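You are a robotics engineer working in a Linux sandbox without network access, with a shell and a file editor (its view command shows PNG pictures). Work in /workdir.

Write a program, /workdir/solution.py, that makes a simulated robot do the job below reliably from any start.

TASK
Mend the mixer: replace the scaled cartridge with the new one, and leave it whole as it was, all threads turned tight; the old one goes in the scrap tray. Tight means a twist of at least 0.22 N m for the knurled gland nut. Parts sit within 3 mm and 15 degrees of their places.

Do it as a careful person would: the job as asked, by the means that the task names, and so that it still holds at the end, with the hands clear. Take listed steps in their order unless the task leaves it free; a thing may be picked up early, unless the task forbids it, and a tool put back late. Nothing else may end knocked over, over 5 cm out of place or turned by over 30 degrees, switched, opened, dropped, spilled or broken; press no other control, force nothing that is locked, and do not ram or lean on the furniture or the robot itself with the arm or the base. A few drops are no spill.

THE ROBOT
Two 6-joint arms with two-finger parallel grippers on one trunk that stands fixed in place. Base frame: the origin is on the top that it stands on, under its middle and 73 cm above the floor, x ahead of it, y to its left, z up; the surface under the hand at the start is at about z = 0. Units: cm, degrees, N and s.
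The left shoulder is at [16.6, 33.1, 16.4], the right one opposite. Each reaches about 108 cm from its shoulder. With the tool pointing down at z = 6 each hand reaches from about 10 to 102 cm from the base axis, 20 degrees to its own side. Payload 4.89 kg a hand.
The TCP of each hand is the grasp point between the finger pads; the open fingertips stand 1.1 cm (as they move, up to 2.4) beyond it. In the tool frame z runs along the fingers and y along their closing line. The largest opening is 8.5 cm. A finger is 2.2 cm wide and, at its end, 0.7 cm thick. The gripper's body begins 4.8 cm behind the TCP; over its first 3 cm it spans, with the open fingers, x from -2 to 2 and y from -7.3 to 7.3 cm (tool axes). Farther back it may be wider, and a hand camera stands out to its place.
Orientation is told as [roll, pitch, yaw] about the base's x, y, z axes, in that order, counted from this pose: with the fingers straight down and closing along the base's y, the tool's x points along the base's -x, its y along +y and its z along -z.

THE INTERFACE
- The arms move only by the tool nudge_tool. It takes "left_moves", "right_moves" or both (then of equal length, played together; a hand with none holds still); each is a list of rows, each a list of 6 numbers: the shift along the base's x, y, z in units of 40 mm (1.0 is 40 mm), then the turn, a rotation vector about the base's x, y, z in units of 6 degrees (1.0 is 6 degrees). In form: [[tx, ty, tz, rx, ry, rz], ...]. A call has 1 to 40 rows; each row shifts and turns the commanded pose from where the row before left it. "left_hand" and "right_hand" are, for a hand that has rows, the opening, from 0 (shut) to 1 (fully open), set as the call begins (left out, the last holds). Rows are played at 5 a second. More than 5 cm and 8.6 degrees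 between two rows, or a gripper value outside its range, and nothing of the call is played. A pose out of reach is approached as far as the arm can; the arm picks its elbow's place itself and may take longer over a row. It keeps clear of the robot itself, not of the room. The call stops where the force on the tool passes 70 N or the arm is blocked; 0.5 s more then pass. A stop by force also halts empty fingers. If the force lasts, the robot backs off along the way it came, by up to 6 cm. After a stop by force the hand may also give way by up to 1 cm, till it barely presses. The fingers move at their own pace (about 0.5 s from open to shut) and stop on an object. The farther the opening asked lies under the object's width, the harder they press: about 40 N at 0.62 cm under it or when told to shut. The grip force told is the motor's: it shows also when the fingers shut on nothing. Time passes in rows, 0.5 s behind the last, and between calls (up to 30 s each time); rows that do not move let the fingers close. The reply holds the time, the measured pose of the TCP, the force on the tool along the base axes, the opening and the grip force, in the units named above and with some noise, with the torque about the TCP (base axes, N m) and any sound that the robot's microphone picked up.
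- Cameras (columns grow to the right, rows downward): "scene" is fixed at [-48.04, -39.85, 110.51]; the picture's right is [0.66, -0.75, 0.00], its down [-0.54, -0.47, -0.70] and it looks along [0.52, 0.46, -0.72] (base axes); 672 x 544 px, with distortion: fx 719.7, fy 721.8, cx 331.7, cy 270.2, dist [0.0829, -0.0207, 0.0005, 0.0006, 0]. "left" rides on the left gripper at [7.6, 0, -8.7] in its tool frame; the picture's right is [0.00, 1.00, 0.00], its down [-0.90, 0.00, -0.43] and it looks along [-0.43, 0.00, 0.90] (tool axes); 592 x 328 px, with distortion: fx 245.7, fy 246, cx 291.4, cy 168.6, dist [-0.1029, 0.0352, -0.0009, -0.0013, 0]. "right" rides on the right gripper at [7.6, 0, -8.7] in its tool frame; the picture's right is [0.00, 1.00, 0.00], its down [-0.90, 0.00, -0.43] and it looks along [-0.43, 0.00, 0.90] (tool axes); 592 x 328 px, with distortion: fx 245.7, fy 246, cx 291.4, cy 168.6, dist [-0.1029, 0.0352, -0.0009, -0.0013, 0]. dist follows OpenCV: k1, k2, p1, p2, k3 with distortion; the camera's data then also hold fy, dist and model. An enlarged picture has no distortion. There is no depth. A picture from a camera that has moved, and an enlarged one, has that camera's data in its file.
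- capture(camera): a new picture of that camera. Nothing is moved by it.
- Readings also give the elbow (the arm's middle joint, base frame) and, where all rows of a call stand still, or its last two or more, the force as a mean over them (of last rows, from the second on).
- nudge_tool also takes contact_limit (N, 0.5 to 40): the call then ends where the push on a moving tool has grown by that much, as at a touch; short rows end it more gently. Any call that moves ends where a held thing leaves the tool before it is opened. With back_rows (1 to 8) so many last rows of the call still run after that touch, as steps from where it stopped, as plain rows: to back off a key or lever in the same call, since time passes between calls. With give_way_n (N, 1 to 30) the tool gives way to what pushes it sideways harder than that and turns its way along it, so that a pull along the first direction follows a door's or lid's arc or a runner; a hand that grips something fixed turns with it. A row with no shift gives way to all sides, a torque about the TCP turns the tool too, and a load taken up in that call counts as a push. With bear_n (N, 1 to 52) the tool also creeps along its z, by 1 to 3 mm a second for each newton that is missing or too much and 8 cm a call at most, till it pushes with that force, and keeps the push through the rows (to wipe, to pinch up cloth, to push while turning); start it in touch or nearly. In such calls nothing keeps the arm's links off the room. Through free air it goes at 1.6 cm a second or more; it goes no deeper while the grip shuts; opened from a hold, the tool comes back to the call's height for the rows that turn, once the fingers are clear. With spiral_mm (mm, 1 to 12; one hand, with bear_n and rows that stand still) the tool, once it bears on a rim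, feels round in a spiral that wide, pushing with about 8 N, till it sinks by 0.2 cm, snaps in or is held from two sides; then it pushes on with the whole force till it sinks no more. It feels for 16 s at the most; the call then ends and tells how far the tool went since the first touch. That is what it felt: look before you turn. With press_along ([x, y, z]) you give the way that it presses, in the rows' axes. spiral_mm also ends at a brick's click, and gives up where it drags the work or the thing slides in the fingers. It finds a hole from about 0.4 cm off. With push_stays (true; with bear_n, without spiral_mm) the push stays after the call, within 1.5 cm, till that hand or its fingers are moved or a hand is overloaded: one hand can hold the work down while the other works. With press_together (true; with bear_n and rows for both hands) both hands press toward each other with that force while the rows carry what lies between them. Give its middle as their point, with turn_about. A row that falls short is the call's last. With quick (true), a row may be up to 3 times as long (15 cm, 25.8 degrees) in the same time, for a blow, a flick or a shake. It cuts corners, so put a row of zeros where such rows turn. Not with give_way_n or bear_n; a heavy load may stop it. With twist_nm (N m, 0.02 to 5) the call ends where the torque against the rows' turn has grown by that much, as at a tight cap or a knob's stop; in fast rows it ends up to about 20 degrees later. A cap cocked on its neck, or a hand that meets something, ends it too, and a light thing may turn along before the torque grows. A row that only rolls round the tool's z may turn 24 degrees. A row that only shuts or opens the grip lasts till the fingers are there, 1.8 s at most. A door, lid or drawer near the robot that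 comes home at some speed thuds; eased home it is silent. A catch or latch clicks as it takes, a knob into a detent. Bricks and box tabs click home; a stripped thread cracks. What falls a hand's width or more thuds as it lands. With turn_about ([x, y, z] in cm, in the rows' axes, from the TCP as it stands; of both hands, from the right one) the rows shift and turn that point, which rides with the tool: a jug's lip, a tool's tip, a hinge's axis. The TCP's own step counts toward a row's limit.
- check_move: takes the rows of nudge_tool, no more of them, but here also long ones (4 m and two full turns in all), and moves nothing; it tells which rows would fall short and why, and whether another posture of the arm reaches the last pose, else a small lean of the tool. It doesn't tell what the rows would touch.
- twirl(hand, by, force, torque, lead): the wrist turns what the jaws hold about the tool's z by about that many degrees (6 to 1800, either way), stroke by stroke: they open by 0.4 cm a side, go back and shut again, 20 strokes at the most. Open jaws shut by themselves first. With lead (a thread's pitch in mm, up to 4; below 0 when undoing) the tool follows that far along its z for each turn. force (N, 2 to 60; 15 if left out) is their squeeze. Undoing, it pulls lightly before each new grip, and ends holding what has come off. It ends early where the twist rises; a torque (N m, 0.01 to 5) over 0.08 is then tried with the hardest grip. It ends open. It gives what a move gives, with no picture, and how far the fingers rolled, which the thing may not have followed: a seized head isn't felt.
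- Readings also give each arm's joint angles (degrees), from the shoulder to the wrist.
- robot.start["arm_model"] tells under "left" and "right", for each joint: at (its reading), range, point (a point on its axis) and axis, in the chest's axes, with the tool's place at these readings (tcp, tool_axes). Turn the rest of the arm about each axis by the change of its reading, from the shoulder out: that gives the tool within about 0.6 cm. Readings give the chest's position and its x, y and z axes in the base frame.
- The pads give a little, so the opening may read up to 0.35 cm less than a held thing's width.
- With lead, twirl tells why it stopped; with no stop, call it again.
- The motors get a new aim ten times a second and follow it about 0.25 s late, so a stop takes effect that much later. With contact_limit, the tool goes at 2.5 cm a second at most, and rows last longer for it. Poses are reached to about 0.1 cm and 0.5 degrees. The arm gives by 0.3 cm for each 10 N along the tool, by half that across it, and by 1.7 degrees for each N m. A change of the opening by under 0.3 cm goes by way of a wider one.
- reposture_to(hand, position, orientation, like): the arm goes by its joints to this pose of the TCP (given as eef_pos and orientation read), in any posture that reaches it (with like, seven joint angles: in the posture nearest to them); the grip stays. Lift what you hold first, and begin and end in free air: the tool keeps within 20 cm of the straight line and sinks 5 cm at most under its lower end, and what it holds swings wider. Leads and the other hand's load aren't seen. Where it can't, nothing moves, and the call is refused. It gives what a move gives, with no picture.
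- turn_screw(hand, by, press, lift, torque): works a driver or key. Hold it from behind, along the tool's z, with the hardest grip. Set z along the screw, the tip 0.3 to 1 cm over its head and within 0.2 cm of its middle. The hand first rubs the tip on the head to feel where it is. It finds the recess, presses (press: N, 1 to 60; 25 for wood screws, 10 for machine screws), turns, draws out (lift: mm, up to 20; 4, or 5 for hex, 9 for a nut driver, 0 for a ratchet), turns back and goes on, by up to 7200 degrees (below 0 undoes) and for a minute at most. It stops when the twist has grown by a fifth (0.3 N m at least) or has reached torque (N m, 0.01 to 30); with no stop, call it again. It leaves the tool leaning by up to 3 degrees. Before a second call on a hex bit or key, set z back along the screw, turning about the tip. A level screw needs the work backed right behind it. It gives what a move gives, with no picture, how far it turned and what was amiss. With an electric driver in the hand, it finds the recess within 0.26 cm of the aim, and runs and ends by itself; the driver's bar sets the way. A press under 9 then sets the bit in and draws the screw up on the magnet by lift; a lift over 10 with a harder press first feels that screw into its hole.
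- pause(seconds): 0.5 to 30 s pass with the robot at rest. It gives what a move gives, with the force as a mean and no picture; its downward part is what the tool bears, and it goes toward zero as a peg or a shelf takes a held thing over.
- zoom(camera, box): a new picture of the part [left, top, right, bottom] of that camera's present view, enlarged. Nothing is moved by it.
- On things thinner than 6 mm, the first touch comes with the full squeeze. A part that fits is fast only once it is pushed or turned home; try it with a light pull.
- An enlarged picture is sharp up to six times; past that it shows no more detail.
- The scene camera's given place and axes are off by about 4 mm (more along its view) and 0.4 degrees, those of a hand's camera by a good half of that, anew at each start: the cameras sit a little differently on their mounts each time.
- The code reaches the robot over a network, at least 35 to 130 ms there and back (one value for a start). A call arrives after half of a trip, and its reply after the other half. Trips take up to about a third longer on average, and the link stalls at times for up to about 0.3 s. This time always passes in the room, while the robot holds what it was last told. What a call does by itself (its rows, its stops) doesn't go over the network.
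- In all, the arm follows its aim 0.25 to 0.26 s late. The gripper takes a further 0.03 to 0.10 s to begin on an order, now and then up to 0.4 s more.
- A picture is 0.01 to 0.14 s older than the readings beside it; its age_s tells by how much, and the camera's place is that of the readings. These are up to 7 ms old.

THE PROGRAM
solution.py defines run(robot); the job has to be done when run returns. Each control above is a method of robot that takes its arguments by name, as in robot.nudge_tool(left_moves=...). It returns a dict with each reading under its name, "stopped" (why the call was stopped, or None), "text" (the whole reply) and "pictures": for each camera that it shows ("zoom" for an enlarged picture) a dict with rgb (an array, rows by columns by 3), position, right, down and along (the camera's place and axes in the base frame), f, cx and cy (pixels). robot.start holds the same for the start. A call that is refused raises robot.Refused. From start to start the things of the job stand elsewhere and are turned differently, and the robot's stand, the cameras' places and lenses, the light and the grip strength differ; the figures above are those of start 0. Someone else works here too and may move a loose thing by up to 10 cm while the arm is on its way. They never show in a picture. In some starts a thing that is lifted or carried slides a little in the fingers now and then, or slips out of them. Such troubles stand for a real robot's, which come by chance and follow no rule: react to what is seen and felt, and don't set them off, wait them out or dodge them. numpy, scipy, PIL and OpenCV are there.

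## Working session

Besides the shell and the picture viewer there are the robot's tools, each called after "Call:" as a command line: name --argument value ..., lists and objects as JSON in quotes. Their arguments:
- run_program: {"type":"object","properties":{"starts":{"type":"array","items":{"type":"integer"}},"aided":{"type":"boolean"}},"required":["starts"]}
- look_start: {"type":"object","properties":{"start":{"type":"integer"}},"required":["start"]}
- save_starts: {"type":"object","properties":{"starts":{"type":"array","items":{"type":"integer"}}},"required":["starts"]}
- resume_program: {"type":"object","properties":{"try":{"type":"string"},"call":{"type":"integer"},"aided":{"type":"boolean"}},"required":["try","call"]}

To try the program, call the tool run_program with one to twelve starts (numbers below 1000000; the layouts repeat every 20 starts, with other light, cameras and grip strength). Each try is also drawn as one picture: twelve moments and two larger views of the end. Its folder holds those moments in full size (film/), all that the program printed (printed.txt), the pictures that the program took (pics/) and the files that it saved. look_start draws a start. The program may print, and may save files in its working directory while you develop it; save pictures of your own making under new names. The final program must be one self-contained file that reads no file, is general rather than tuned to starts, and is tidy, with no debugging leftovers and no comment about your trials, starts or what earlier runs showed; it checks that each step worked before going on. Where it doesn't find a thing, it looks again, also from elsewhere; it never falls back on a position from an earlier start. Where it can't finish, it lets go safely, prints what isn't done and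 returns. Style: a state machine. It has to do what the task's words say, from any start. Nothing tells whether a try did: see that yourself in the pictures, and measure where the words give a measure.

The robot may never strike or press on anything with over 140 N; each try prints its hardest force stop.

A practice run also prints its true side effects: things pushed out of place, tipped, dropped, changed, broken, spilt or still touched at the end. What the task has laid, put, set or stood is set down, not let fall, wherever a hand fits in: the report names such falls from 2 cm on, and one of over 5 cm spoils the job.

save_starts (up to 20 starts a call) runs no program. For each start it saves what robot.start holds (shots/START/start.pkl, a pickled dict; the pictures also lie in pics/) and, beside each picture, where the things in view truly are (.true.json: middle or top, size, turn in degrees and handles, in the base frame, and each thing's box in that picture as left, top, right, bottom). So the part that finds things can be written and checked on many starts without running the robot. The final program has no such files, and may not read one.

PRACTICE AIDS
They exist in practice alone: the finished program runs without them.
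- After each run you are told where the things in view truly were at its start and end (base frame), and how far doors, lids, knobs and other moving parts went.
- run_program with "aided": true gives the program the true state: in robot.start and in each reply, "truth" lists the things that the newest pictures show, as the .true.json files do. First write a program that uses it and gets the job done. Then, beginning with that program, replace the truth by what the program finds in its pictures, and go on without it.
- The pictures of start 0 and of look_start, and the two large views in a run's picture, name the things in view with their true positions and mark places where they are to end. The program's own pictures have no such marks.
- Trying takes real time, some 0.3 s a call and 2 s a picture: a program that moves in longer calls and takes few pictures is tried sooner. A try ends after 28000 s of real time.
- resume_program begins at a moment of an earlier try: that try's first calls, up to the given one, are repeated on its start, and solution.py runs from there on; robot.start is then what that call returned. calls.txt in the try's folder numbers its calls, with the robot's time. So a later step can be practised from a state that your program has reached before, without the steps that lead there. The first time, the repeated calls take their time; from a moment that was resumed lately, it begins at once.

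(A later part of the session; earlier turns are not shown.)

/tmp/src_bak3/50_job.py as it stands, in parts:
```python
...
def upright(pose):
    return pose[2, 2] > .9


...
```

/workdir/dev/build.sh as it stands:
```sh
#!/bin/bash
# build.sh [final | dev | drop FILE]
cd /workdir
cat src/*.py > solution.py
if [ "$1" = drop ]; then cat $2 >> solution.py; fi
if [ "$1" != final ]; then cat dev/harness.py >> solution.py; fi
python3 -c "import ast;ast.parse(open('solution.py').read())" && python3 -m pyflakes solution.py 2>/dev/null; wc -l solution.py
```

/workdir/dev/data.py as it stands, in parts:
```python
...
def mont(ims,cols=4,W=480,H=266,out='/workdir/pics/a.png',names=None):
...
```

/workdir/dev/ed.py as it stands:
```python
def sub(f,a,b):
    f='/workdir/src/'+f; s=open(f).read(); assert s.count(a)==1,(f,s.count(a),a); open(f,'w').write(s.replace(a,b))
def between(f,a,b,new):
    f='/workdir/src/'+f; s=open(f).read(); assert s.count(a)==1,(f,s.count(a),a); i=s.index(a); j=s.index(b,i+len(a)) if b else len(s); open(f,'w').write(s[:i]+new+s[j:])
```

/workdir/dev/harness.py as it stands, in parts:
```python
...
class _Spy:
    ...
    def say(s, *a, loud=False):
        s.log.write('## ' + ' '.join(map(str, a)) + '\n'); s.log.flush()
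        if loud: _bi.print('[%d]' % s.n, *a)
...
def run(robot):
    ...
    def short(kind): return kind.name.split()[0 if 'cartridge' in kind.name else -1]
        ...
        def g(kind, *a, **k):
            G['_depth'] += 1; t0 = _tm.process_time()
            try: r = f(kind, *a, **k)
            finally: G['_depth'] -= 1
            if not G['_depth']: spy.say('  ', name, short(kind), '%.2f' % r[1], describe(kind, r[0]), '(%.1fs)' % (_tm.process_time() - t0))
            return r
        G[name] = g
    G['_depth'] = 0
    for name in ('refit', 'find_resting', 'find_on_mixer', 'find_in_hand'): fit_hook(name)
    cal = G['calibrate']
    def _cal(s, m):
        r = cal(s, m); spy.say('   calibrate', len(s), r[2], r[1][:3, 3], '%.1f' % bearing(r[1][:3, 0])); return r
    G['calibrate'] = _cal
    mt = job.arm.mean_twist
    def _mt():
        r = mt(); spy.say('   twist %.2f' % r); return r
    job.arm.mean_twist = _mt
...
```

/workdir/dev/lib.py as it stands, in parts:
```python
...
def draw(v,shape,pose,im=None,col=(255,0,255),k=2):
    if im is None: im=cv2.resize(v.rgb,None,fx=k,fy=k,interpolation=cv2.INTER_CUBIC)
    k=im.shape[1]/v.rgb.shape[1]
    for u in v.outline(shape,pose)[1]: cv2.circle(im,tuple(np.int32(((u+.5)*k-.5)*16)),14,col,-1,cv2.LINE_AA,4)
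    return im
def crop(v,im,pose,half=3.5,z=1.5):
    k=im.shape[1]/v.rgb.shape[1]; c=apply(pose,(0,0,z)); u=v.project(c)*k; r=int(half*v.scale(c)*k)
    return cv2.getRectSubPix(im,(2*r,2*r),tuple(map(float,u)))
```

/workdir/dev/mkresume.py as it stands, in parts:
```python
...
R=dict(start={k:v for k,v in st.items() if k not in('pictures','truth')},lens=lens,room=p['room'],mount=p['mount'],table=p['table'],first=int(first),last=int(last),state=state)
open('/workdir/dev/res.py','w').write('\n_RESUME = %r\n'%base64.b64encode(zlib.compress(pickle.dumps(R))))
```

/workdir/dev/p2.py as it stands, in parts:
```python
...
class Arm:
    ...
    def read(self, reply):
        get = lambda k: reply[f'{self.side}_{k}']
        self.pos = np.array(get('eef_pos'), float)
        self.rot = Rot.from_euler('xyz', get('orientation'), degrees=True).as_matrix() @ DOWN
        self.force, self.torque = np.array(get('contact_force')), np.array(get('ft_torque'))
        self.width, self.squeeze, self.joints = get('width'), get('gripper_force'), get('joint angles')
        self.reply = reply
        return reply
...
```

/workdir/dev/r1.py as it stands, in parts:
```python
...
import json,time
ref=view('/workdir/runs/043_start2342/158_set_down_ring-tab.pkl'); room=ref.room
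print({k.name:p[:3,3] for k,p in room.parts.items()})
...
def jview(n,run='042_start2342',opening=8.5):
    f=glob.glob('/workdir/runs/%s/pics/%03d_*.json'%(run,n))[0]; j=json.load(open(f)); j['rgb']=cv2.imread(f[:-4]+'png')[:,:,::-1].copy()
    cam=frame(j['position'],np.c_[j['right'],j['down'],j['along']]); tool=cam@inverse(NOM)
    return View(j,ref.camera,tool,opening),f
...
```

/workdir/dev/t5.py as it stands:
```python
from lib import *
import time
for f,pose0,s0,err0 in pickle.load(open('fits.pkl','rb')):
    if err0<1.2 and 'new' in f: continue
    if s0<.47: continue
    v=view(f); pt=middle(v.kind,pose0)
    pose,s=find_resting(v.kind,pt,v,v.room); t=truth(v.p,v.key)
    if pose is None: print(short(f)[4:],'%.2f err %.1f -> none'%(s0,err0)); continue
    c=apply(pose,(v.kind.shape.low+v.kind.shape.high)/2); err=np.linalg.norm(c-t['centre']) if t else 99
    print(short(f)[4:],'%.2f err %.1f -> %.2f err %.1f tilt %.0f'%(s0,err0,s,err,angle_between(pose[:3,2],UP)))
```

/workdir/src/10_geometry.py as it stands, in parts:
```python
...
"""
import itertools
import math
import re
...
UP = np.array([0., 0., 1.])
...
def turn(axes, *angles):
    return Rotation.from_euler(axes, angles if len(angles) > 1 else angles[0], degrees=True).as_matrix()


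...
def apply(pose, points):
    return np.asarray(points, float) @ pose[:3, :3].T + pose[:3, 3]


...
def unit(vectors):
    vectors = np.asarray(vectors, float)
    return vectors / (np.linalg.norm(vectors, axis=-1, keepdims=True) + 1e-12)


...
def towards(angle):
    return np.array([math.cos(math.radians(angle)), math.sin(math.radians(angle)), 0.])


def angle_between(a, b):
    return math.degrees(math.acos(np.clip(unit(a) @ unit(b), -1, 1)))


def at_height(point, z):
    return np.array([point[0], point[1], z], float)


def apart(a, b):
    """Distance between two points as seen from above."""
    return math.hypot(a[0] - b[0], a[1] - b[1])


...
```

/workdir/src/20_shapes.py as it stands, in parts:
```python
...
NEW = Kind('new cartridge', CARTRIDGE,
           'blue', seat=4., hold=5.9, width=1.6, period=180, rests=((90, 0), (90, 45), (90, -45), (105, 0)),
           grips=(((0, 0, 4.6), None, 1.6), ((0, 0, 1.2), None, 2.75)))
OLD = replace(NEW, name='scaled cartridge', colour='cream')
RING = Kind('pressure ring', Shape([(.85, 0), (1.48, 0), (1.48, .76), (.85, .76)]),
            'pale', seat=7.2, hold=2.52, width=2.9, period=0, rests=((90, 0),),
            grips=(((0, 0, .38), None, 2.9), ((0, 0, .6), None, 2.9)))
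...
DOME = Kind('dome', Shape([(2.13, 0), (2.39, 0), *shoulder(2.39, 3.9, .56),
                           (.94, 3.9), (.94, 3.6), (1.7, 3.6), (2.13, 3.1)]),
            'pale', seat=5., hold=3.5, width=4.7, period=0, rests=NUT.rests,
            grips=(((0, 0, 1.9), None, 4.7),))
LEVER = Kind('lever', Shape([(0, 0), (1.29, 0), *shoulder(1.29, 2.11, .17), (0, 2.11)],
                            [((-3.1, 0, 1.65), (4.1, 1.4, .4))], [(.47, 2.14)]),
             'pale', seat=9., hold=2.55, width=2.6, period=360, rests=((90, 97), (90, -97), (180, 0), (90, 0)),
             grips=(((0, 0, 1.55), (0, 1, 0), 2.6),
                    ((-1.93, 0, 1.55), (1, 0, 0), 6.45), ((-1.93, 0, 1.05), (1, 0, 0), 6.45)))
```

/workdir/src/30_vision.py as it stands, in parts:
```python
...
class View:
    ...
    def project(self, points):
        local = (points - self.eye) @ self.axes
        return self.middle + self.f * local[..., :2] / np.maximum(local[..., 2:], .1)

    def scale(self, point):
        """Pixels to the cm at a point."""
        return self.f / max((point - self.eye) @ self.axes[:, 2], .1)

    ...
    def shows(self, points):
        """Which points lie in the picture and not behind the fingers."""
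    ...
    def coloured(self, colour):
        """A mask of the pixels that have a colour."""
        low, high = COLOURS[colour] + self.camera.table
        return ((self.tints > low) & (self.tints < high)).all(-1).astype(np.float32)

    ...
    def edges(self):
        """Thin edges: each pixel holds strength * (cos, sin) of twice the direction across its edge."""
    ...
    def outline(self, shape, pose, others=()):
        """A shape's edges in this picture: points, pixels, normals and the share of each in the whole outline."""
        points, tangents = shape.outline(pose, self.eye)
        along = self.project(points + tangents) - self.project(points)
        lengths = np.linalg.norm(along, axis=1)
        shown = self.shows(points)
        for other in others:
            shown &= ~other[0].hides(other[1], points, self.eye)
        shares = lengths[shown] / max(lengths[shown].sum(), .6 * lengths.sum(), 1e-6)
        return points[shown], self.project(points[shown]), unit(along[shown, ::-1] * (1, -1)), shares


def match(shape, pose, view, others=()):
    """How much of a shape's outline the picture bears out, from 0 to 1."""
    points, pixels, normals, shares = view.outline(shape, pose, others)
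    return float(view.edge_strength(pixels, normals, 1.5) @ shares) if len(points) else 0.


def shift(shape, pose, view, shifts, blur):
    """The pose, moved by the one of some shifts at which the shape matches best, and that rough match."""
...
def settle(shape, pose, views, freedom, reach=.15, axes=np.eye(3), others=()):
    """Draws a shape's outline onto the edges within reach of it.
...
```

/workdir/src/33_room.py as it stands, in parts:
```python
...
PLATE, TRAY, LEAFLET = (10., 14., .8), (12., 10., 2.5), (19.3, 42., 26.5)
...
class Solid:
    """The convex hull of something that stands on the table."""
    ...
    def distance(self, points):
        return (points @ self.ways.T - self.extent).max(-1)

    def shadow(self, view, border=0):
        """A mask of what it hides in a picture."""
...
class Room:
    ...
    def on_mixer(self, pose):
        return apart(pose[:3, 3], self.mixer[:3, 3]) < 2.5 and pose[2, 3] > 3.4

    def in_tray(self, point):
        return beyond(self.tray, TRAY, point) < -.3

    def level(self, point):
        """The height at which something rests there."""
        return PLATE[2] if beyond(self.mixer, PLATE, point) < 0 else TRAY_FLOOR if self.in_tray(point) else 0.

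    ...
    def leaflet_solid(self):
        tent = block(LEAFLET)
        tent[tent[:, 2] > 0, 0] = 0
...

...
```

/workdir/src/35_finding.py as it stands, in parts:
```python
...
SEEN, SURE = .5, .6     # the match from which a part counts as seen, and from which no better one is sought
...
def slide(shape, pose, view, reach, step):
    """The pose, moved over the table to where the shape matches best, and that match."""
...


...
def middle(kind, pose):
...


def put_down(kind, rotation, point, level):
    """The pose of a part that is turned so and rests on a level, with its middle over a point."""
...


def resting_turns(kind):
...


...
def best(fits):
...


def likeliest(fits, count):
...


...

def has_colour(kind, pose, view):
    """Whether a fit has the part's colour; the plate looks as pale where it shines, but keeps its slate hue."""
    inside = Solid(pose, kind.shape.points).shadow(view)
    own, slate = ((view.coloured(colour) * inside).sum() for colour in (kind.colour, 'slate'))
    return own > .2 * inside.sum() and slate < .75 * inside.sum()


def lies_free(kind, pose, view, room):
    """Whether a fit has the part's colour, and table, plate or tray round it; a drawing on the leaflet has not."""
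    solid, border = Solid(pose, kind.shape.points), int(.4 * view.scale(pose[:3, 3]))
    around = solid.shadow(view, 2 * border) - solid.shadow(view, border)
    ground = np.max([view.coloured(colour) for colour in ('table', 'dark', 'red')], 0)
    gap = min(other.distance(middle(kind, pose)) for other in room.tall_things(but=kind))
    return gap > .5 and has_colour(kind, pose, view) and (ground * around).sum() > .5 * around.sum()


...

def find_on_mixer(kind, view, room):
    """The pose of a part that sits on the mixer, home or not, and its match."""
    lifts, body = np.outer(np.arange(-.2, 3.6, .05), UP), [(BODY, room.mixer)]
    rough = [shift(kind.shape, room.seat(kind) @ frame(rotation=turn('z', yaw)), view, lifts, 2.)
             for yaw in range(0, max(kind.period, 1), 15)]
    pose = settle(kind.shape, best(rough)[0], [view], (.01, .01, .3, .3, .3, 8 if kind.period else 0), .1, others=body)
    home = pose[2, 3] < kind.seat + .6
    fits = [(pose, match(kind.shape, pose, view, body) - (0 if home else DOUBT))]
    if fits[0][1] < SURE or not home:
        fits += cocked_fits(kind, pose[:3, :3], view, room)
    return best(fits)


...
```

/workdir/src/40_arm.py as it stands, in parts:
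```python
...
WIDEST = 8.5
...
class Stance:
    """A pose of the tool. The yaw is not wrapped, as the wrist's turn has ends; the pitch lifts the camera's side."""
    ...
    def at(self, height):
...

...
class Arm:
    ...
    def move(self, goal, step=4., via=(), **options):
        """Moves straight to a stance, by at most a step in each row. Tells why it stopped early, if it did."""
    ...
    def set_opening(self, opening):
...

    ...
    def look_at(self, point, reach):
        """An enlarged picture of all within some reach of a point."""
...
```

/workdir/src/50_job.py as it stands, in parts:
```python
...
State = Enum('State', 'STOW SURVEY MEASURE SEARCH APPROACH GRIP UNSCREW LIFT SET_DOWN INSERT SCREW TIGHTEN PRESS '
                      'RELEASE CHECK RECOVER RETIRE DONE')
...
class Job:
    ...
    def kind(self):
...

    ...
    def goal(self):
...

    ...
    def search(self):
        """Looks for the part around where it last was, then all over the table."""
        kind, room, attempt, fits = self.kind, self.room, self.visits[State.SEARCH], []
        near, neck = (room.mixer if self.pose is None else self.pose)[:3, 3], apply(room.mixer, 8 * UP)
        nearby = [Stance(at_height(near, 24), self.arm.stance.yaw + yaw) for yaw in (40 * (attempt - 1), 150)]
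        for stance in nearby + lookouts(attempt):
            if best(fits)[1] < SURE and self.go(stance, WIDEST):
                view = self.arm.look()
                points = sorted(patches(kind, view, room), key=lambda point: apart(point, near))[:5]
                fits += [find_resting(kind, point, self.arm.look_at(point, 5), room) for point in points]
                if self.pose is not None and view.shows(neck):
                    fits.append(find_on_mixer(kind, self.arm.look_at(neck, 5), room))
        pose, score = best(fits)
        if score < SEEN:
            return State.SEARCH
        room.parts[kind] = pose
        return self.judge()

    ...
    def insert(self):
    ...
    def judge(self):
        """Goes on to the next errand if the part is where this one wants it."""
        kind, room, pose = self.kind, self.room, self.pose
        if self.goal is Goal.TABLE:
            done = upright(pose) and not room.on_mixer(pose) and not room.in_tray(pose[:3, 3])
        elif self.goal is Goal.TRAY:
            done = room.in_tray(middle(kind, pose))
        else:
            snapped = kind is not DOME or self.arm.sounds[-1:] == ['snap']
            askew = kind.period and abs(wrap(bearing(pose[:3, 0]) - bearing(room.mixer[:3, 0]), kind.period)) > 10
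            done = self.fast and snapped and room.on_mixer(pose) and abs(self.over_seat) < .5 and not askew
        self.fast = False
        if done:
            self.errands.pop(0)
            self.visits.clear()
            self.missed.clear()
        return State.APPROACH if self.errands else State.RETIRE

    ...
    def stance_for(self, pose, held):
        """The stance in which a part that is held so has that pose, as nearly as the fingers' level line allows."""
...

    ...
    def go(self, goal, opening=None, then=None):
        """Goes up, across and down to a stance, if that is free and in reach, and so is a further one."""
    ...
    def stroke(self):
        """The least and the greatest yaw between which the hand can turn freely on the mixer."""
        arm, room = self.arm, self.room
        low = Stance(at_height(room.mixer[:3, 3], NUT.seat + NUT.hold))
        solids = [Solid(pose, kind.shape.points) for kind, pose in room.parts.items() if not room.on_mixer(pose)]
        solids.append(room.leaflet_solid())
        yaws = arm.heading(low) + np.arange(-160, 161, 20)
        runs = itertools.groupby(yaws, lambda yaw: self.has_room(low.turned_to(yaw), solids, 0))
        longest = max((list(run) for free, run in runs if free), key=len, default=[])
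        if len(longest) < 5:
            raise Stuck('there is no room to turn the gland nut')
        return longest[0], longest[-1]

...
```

View /tmp/a.png

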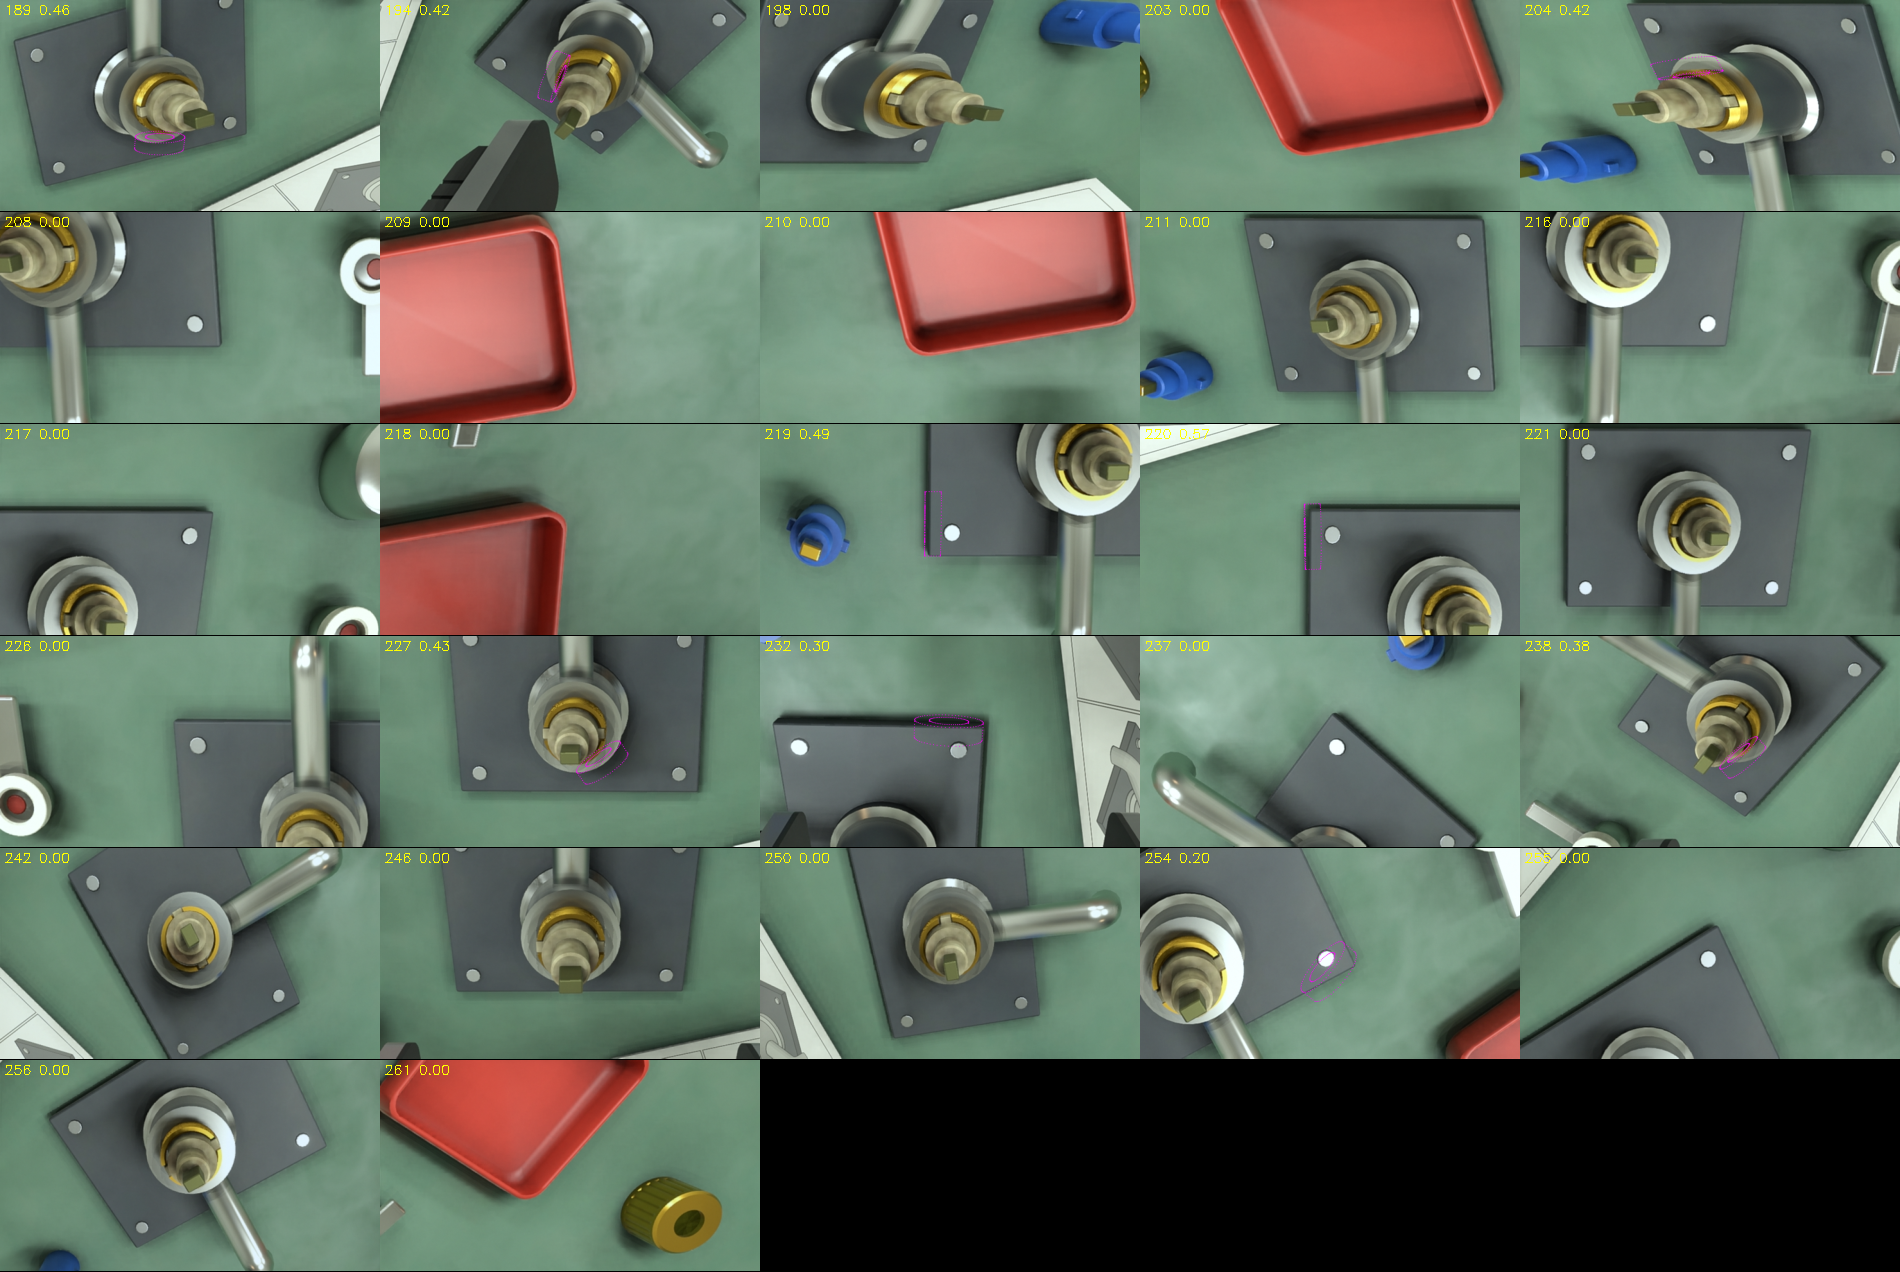

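```bash
cd /workdir; cp -r src /tmp/src_039; cat > /tmp/e.py <<'EOF'
import sys; sys.path.insert(0,'/workdir/dev')
from ed import *
sub('10_geometry.py','import itertools\n','import copy\nimport itertools\n')
sub('30_vision.py','''        return points[shown], self.project(points[shown]), unit(along[shown, ::-1] * (1, -1)), shares
''','''        return points[shown], self.project(points[shown]), unit(along[shown, ::-1] * (1, -1)), shares

    def without(self, shape, pose):
        """This picture without the edges that a shape accounts for."""
        view = copy.copy(self)
        view.edges, view._blurred = self.edges.copy(), {}
        for pixel in self.outline(shape, pose)[1]:
            cv2.circle(view.edges, np.int32(pixel.round()).tolist(), round(.1 * self.scale(pose[:3, 3])), (0, 0), -1)
        return view
''')
sub('35_finding.py','''def find_on_mixer(kind, view, room):''','''def find_on_part(kind, other, view, room):
    """The pose of a part that has come to rest on another one or against it, and its match."""
    under = other.shape, room.parts[other]
    view, solid, point = view.without(*under), Solid(under[1], under[0].points), middle(other, under[1])
    leans = [turn('ZYZ', way, tilt, -way) for tilt in (25, 50) for way in range(0, 360, 30) if not kind.period]
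    guesses = [put_down(kind, rotation, point, level)
               for level in (0, solid.points[:, 2].max()) for rotation in (*resting_turns(kind), *leans)]
    fits = []
    for pose in likeliest([slide(kind.shape, pose, view, 4., .25) for pose in guesses], 8):
        for near in (.3, .1):
            pose = settle(kind.shape, pose, [view], (.4, .4, .3, 10, 10, 10), near, others=[under])
        if solid.distance(apply(pose, kind.shape.points)).min() < .5 and has_colour(kind, pose, view):
            fits.append((pose, match(kind.shape, pose, view, [under])))
    return best(fits)


def find_on_mixer(kind, view, room):''')
sub('33_room.py','''    def level(self, point):''','''    def loose(self, but=None):
        """The parts that are off the mixer."""
        return [kind for kind, pose in self.parts.items() if kind is not but and not self.on_mixer(pose)]

    def level(self, point):''')
sub('50_job.py','''        pose, score = best(fits)
        if score < SEEN:
            return State.SEARCH
''','''        for other in sorted(room.loose(but=kind), key=lambda other: apart(room.parts[other][:3, 3], near)):
            point = middle(other, room.parts[other])
            if best(fits)[1] < SURE and self.go(Stance(at_height(point, 14), nearby[0].yaw), WIDEST):
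                fits.append(find_on_part(kind, other, self.arm.look_at(point, 5), room))
        pose, score = best(fits)
        if score < SEEN:
            return State.SEARCH
''')
sub('50_job.py','''            done = upright(pose) and not room.on_mixer(pose) and not room.in_tray(pose[:3, 3])''','''            done = upright(pose) and pose[2, 3] < PLATE[2] + .4 and not room.in_tray(pose[:3, 3])''')
sub('50_job.py','''        solids = [Solid(pose, kind.shape.points) for kind, pose in room.parts.items() if not room.on_mixer(pose)]
        solids.append(room.leaflet_solid())
''','''        solids = [room.leaflet_solid(), *(Solid(room.parts[kind], kind.shape.points) for kind in room.loose())]
''')
EOF
python3 /tmp/e.py
sed -i "s/for name in ('refit', 'find_resting', 'find_on_mixer', 'find_in_hand'): fit_hook(name)/for name in ('refit', 'find_resting', 'find_on_mixer', 'find_in_hand', 'find_on_part'): fit_hook(name)/" dev/harness.py
cat > dev/stack.py <<'EOF'


def _DROP(spy, job, short):
    import random
    rnd = random.SystemRandom(); count = Counter(); arm = job.arm
    MOST = {('ring', 'TABLE'): 2, ('ring', 'MIXER'): 1, ('nut', 'TABLE'): 1, ('dome', 'TABLE'): rnd.random() < .4, ('scaled', 'TRAY'): rnd.random() < .4, ('new', 'MIXER'): rnd.random() < .4}
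    def hook(name):
        f = getattr(job, name)
        def g():
            key = (short(job.kind), job.goal.name); room = job.room
            parked = [k for k in room.loose(but=job.kind) if k not in (NEW, OLD)]
            if parked and job.grasp.direct and count[key] < MOST.get(key, 0):
                count[key] += 1
                other = rnd.choice(parked); pose = room.parts[other]
                local = (-rnd.choice((0, 0, rnd.uniform(0, 3))) if other is LEVER else 0, 0, 0)
                point = apply(pose, local) + rnd.uniform(0, 1.6) * towards(rnd.uniform(0, 360))
                top = apply(pose, other.shape.points)[:, 2].max()
                place = put_down(job.kind, turn('z', arm.stance.yaw) @ job.grasp.resting, point, top + rnd.uniform(.5, 3))
                stance = job.stance_for(place, job.held)
                if job.go(stance.at(16), then=stance):
                    arm.move(stance, 1.5); arm.set_opening(job.grasp.opening)
                    spy.say('STACK', short(job.kind), 'on', short(other), loud=True); raise Slipped
            return f()
        setattr(job, name, g)
    hook('set_down'); hook('insert')
EOF
cat > dev/r2.py <<'EOF'
from r1 import *
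ims=[];names=[]
for n in (188,193,208,216,226,217):
    v,f=jview(n)
    for other in (LEVER,DOME):
        pt=middle(other,room.parts[other])
        if not v.shows(pt): continue
        t=time.time(); pose,s=find_on_part(RING,other,v,room)
        print(n,other.name,'%.2f'%s,None if pose is None else (pose[:3,3],round(angle_between(pose[:3,2],UP))),round(time.time()-t,1))
# negatives: bare parked parts
import random; random.seed(1)
fs=[f for r in ('036','043','034','035') for k in ('lever','dome','nut') for f in glob.glob('/workdir/runs/%s_*/*_check_%s-tab.pkl'%(r,k))]
random.shuffle(fs); res=[]
for f in fs[:45]:
    v=view(f)
    pose,s=find_on_part(RING,v.kind,v,v.room); res.append((round(s,2),v.key,short(f)))
print(sorted(res,reverse=True)[:14])
EOF
cd dev; python3 r2.py
```

```text
{'new cartridge': array([30.26, 32.39,  0.  ]), 'scaled cartridge': array([33.99, 19.98,  4.  ]), 'pressure ring': array([33.99, 19.98,  7.2 ]), 'gland nut': array([16.99, 19.08,  0.  ]), 'dome': array([40.96,  5.05, -0.  ]), 'lever': array([32.99,  5.07,  0.  ])}
188 lever 0.81 (array([32.86,  5.13,  2.53]), 18) 3.0
188 dome 0.22 (array([39.13,  4.35,  1.18]), 52) 2.8
193 lever 0.58 (array([32.79,  5.9 ,  0.78]), 16) 2.3
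193 dome 0.43 (array([40.19,  4.32,  5.01]), 92) 2.3
226 lever 0.78 (array([32.91,  5.13,  2.21]), 2) 2.6
217 lever 0.29 (array([34.48,  5.82,  1.46]), 89) 2.4
[(0.73, 'lever', '036:241/066_check_lever-tab'), (0.72, 'lever', '036:243/066_check_lever-tab'), (0.69, 'lever', '043:2342/067_check_lever-tab'), (0.56, 'dome', '036:247/090_check_dome-tab'), (0.52, 'lever', '036:245/066_check_lever-tab'), (0.51, 'lever', '036:251/069_check_lever-tab'), (0.51, 'lever', '036:242/094_check_lever-tab'), (0.51, 'dome', '036:240/096_check_dome-tab'), (0.42, 'dome', '036:249/095_check_dome-tab'), (0.41, 'lever', '036:250/069_check_lever-tab'), (0.38, 'lever', '036:247/066_check_lever-tab'), (0.37, 'dome', '036:244/098_check_dome-tab'), (0.36, 'lever', '034:229/057_check_lever-tab'), (0.35, 'dome', '036:246/093_check_dome-tab')]
```

```bash
cd /workdir/dev; cat > r3.py <<'EOF'
from lib import *
ims=[];names=[]
for f in ['036_start241/066_check_lever-tab','036_start243/066_check_lever-tab','043_start2342/067_check_lever-tab','036_start247/090_check_dome-tab','036_start245/066_check_lever-tab','036_start240/096_check_dome-tab']:
    v=view('/workdir/runs/'+f+'.pkl'); pose,s=find_on_part(RING,v.kind,v,v.room)
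    im=draw(v,RING.shape,pose,k=3); im=draw(v,v.kind.shape,v.room.parts[v.kind],im,(0,255,255))
    ims.append(crop(v,im,v.room.parts[v.kind],4.5)); names.append('%s %.2f z%.1f t%.0f'%(f[4:16],s,pose[2,3],angle_between(pose[:3,2],UP)))
mont(ims,3,560,560,out='/tmp/a.png',names=names)
EOF
python3 r3.py
```

```text
(no output)
```

View /tmp/a.png

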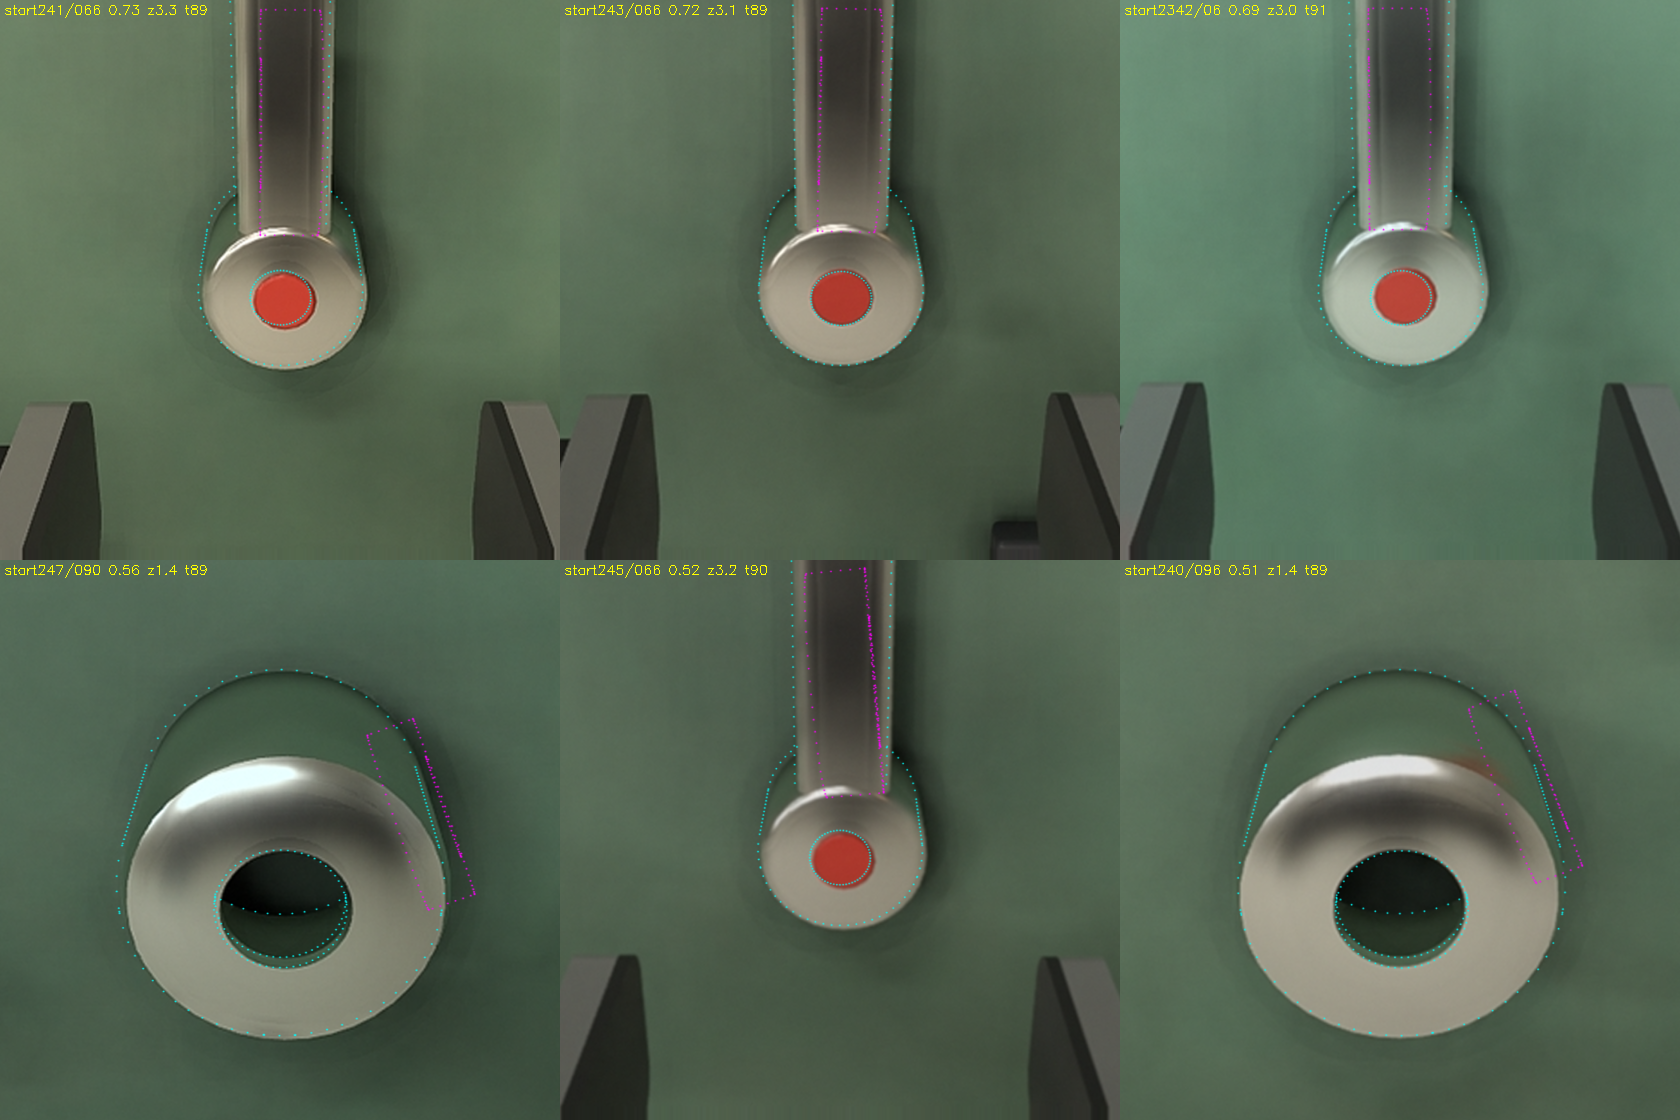

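```bash
cd /workdir; cat > /tmp/e.py <<'EOF'
import sys; sys.path.insert(0,'/workdir/dev')
from ed import *
between('35_finding.py','def has_colour(kind, pose, view):','def lies_free','''def looks_like(kind, pose, view):
    """Whether a fit has the part's colour; the plate looks as pale where it shines, but keeps its slate hue.

    A ring that is seen edge-on doesn't count, as any straight edge looks like that.
    """
    inside = Solid(pose, kind.shape.points).shadow(view)
    own, slate = ((view.coloured(colour) * inside).sum() for colour in (kind.colour, 'slate'))
    edge_on = kind is RING and abs(unit(view.eye - pose[:3, 3]) @ pose[:3, 2]) < .2
    return own > .2 * inside.sum() and slate < .75 * inside.sum() and not edge_on


''')
f='/workdir/src/35_finding.py'; s=open(f).read().replace('has_colour','looks_like'); open(f,'w').write(s)
sub('35_finding.py','''"""Whether a fit has the part's colour, and table, plate or tray round it; a drawing on the leaflet has not."""''','''"""Whether a fit looks like the part, and has table, plate or tray round it; a drawing on the leaflet has not."""''')
EOF
python3 /tmp/e.py; cd dev; python3 r2.py; python3 r1.py | awk '$0 !~ /None/'; python3 t5.py > /tmp/t5_after.txt; diff /tmp/t5_before.txt /tmp/t5_after.txt; wc -l /tmp/t5_after.txt
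```

```text
{'new cartridge': array([30.26, 32.39,  0.  ]), 'scaled cartridge': array([33.99, 19.98,  4.  ]), 'pressure ring': array([33.99, 19.98,  7.2 ]), 'gland nut': array([16.99, 19.08,  0.  ]), 'dome': array([40.96,  5.05, -0.  ]), 'lever': array([32.99,  5.07,  0.  ])}
188 lever 0.81 (array([32.86,  5.13,  2.53]), 18) 3.1
188 dome 0.22 (array([39.13,  4.35,  1.18]), 52) 2.9
193 lever 0.58 (array([32.79,  5.9 ,  0.78]), 16) 2.5
193 dome 0.00 None 2.0
226 lever 0.78 (array([32.91,  5.13,  2.21]), 2) 2.2
217 lever 0.28 (array([33.64,  5.76,  1.51]), 90) 2.4
[(0.39, 'lever', '036:242/094_check_lever-tab'), (0.37, 'dome', '036:244/098_check_dome-tab'), (0.36, 'lever', '034:229/057_check_lever-tab'), (0.36, 'dome', '036:247/090_check_dome-tab'), (0.35, 'dome', '036:246/093_check_dome-tab'), (0.34, 'dome', '036:243/090_check_dome-tab'), (0.34, 'dome', '036:240/096_check_dome-tab'), (0.33, 'dome', '036:245/090_check_dome-tab'), (0.32, 'dome', '036:241/090_check_dome-tab'), (0.31, 'dome', '036:249/095_check_dome-tab'), (0.25, 'dome', '043:2342/092_check_dome-tab'), (0.23, 'lever', '036:243/066_check_lever-tab'), (0.0, 'nut', '043:2342/141_check_nut-tab'), (0.0, 'nut', '036:251/144_check_nut-tab')]
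{'new cartridge': array([30.26, 32.39,  0.  ]), 'scaled cartridge': array([33.99, 19.98,  4.  ]), 'pressure ring': array([33.99, 19.98,  7.2 ]), 'gland nut': array([16.99, 19.08,  0.  ]), 'dome': array([40.96,  5.05, -0.  ]), 'lever': array([32.99,  5.07,  0.  ])}
189 [35.73 22.9   1.5 ] 0.46 (array([36.98, 20.53,  2.28]), 90)
227 [35.78 19.33  1.5 ] 0.43 (array([37.07, 21.34,  2.28]), 90)
232 [37.19 26.62  1.5 ] 0.29 (array([37.08, 27.16,  2.33]), 100)
238 [33.77 16.44  1.5 ] 0.38 (array([36.19, 17.22,  2.28]), 90)
254 [30.7 14.3  1.5] 0.20 (array([30.56, 14.98,  2.28]), 90)
62 /tmp/t5_after.txt
```

```bash
cd /workdir; dev/build.sh drop dev/stack.py
```

```text
1610 solution.py
```

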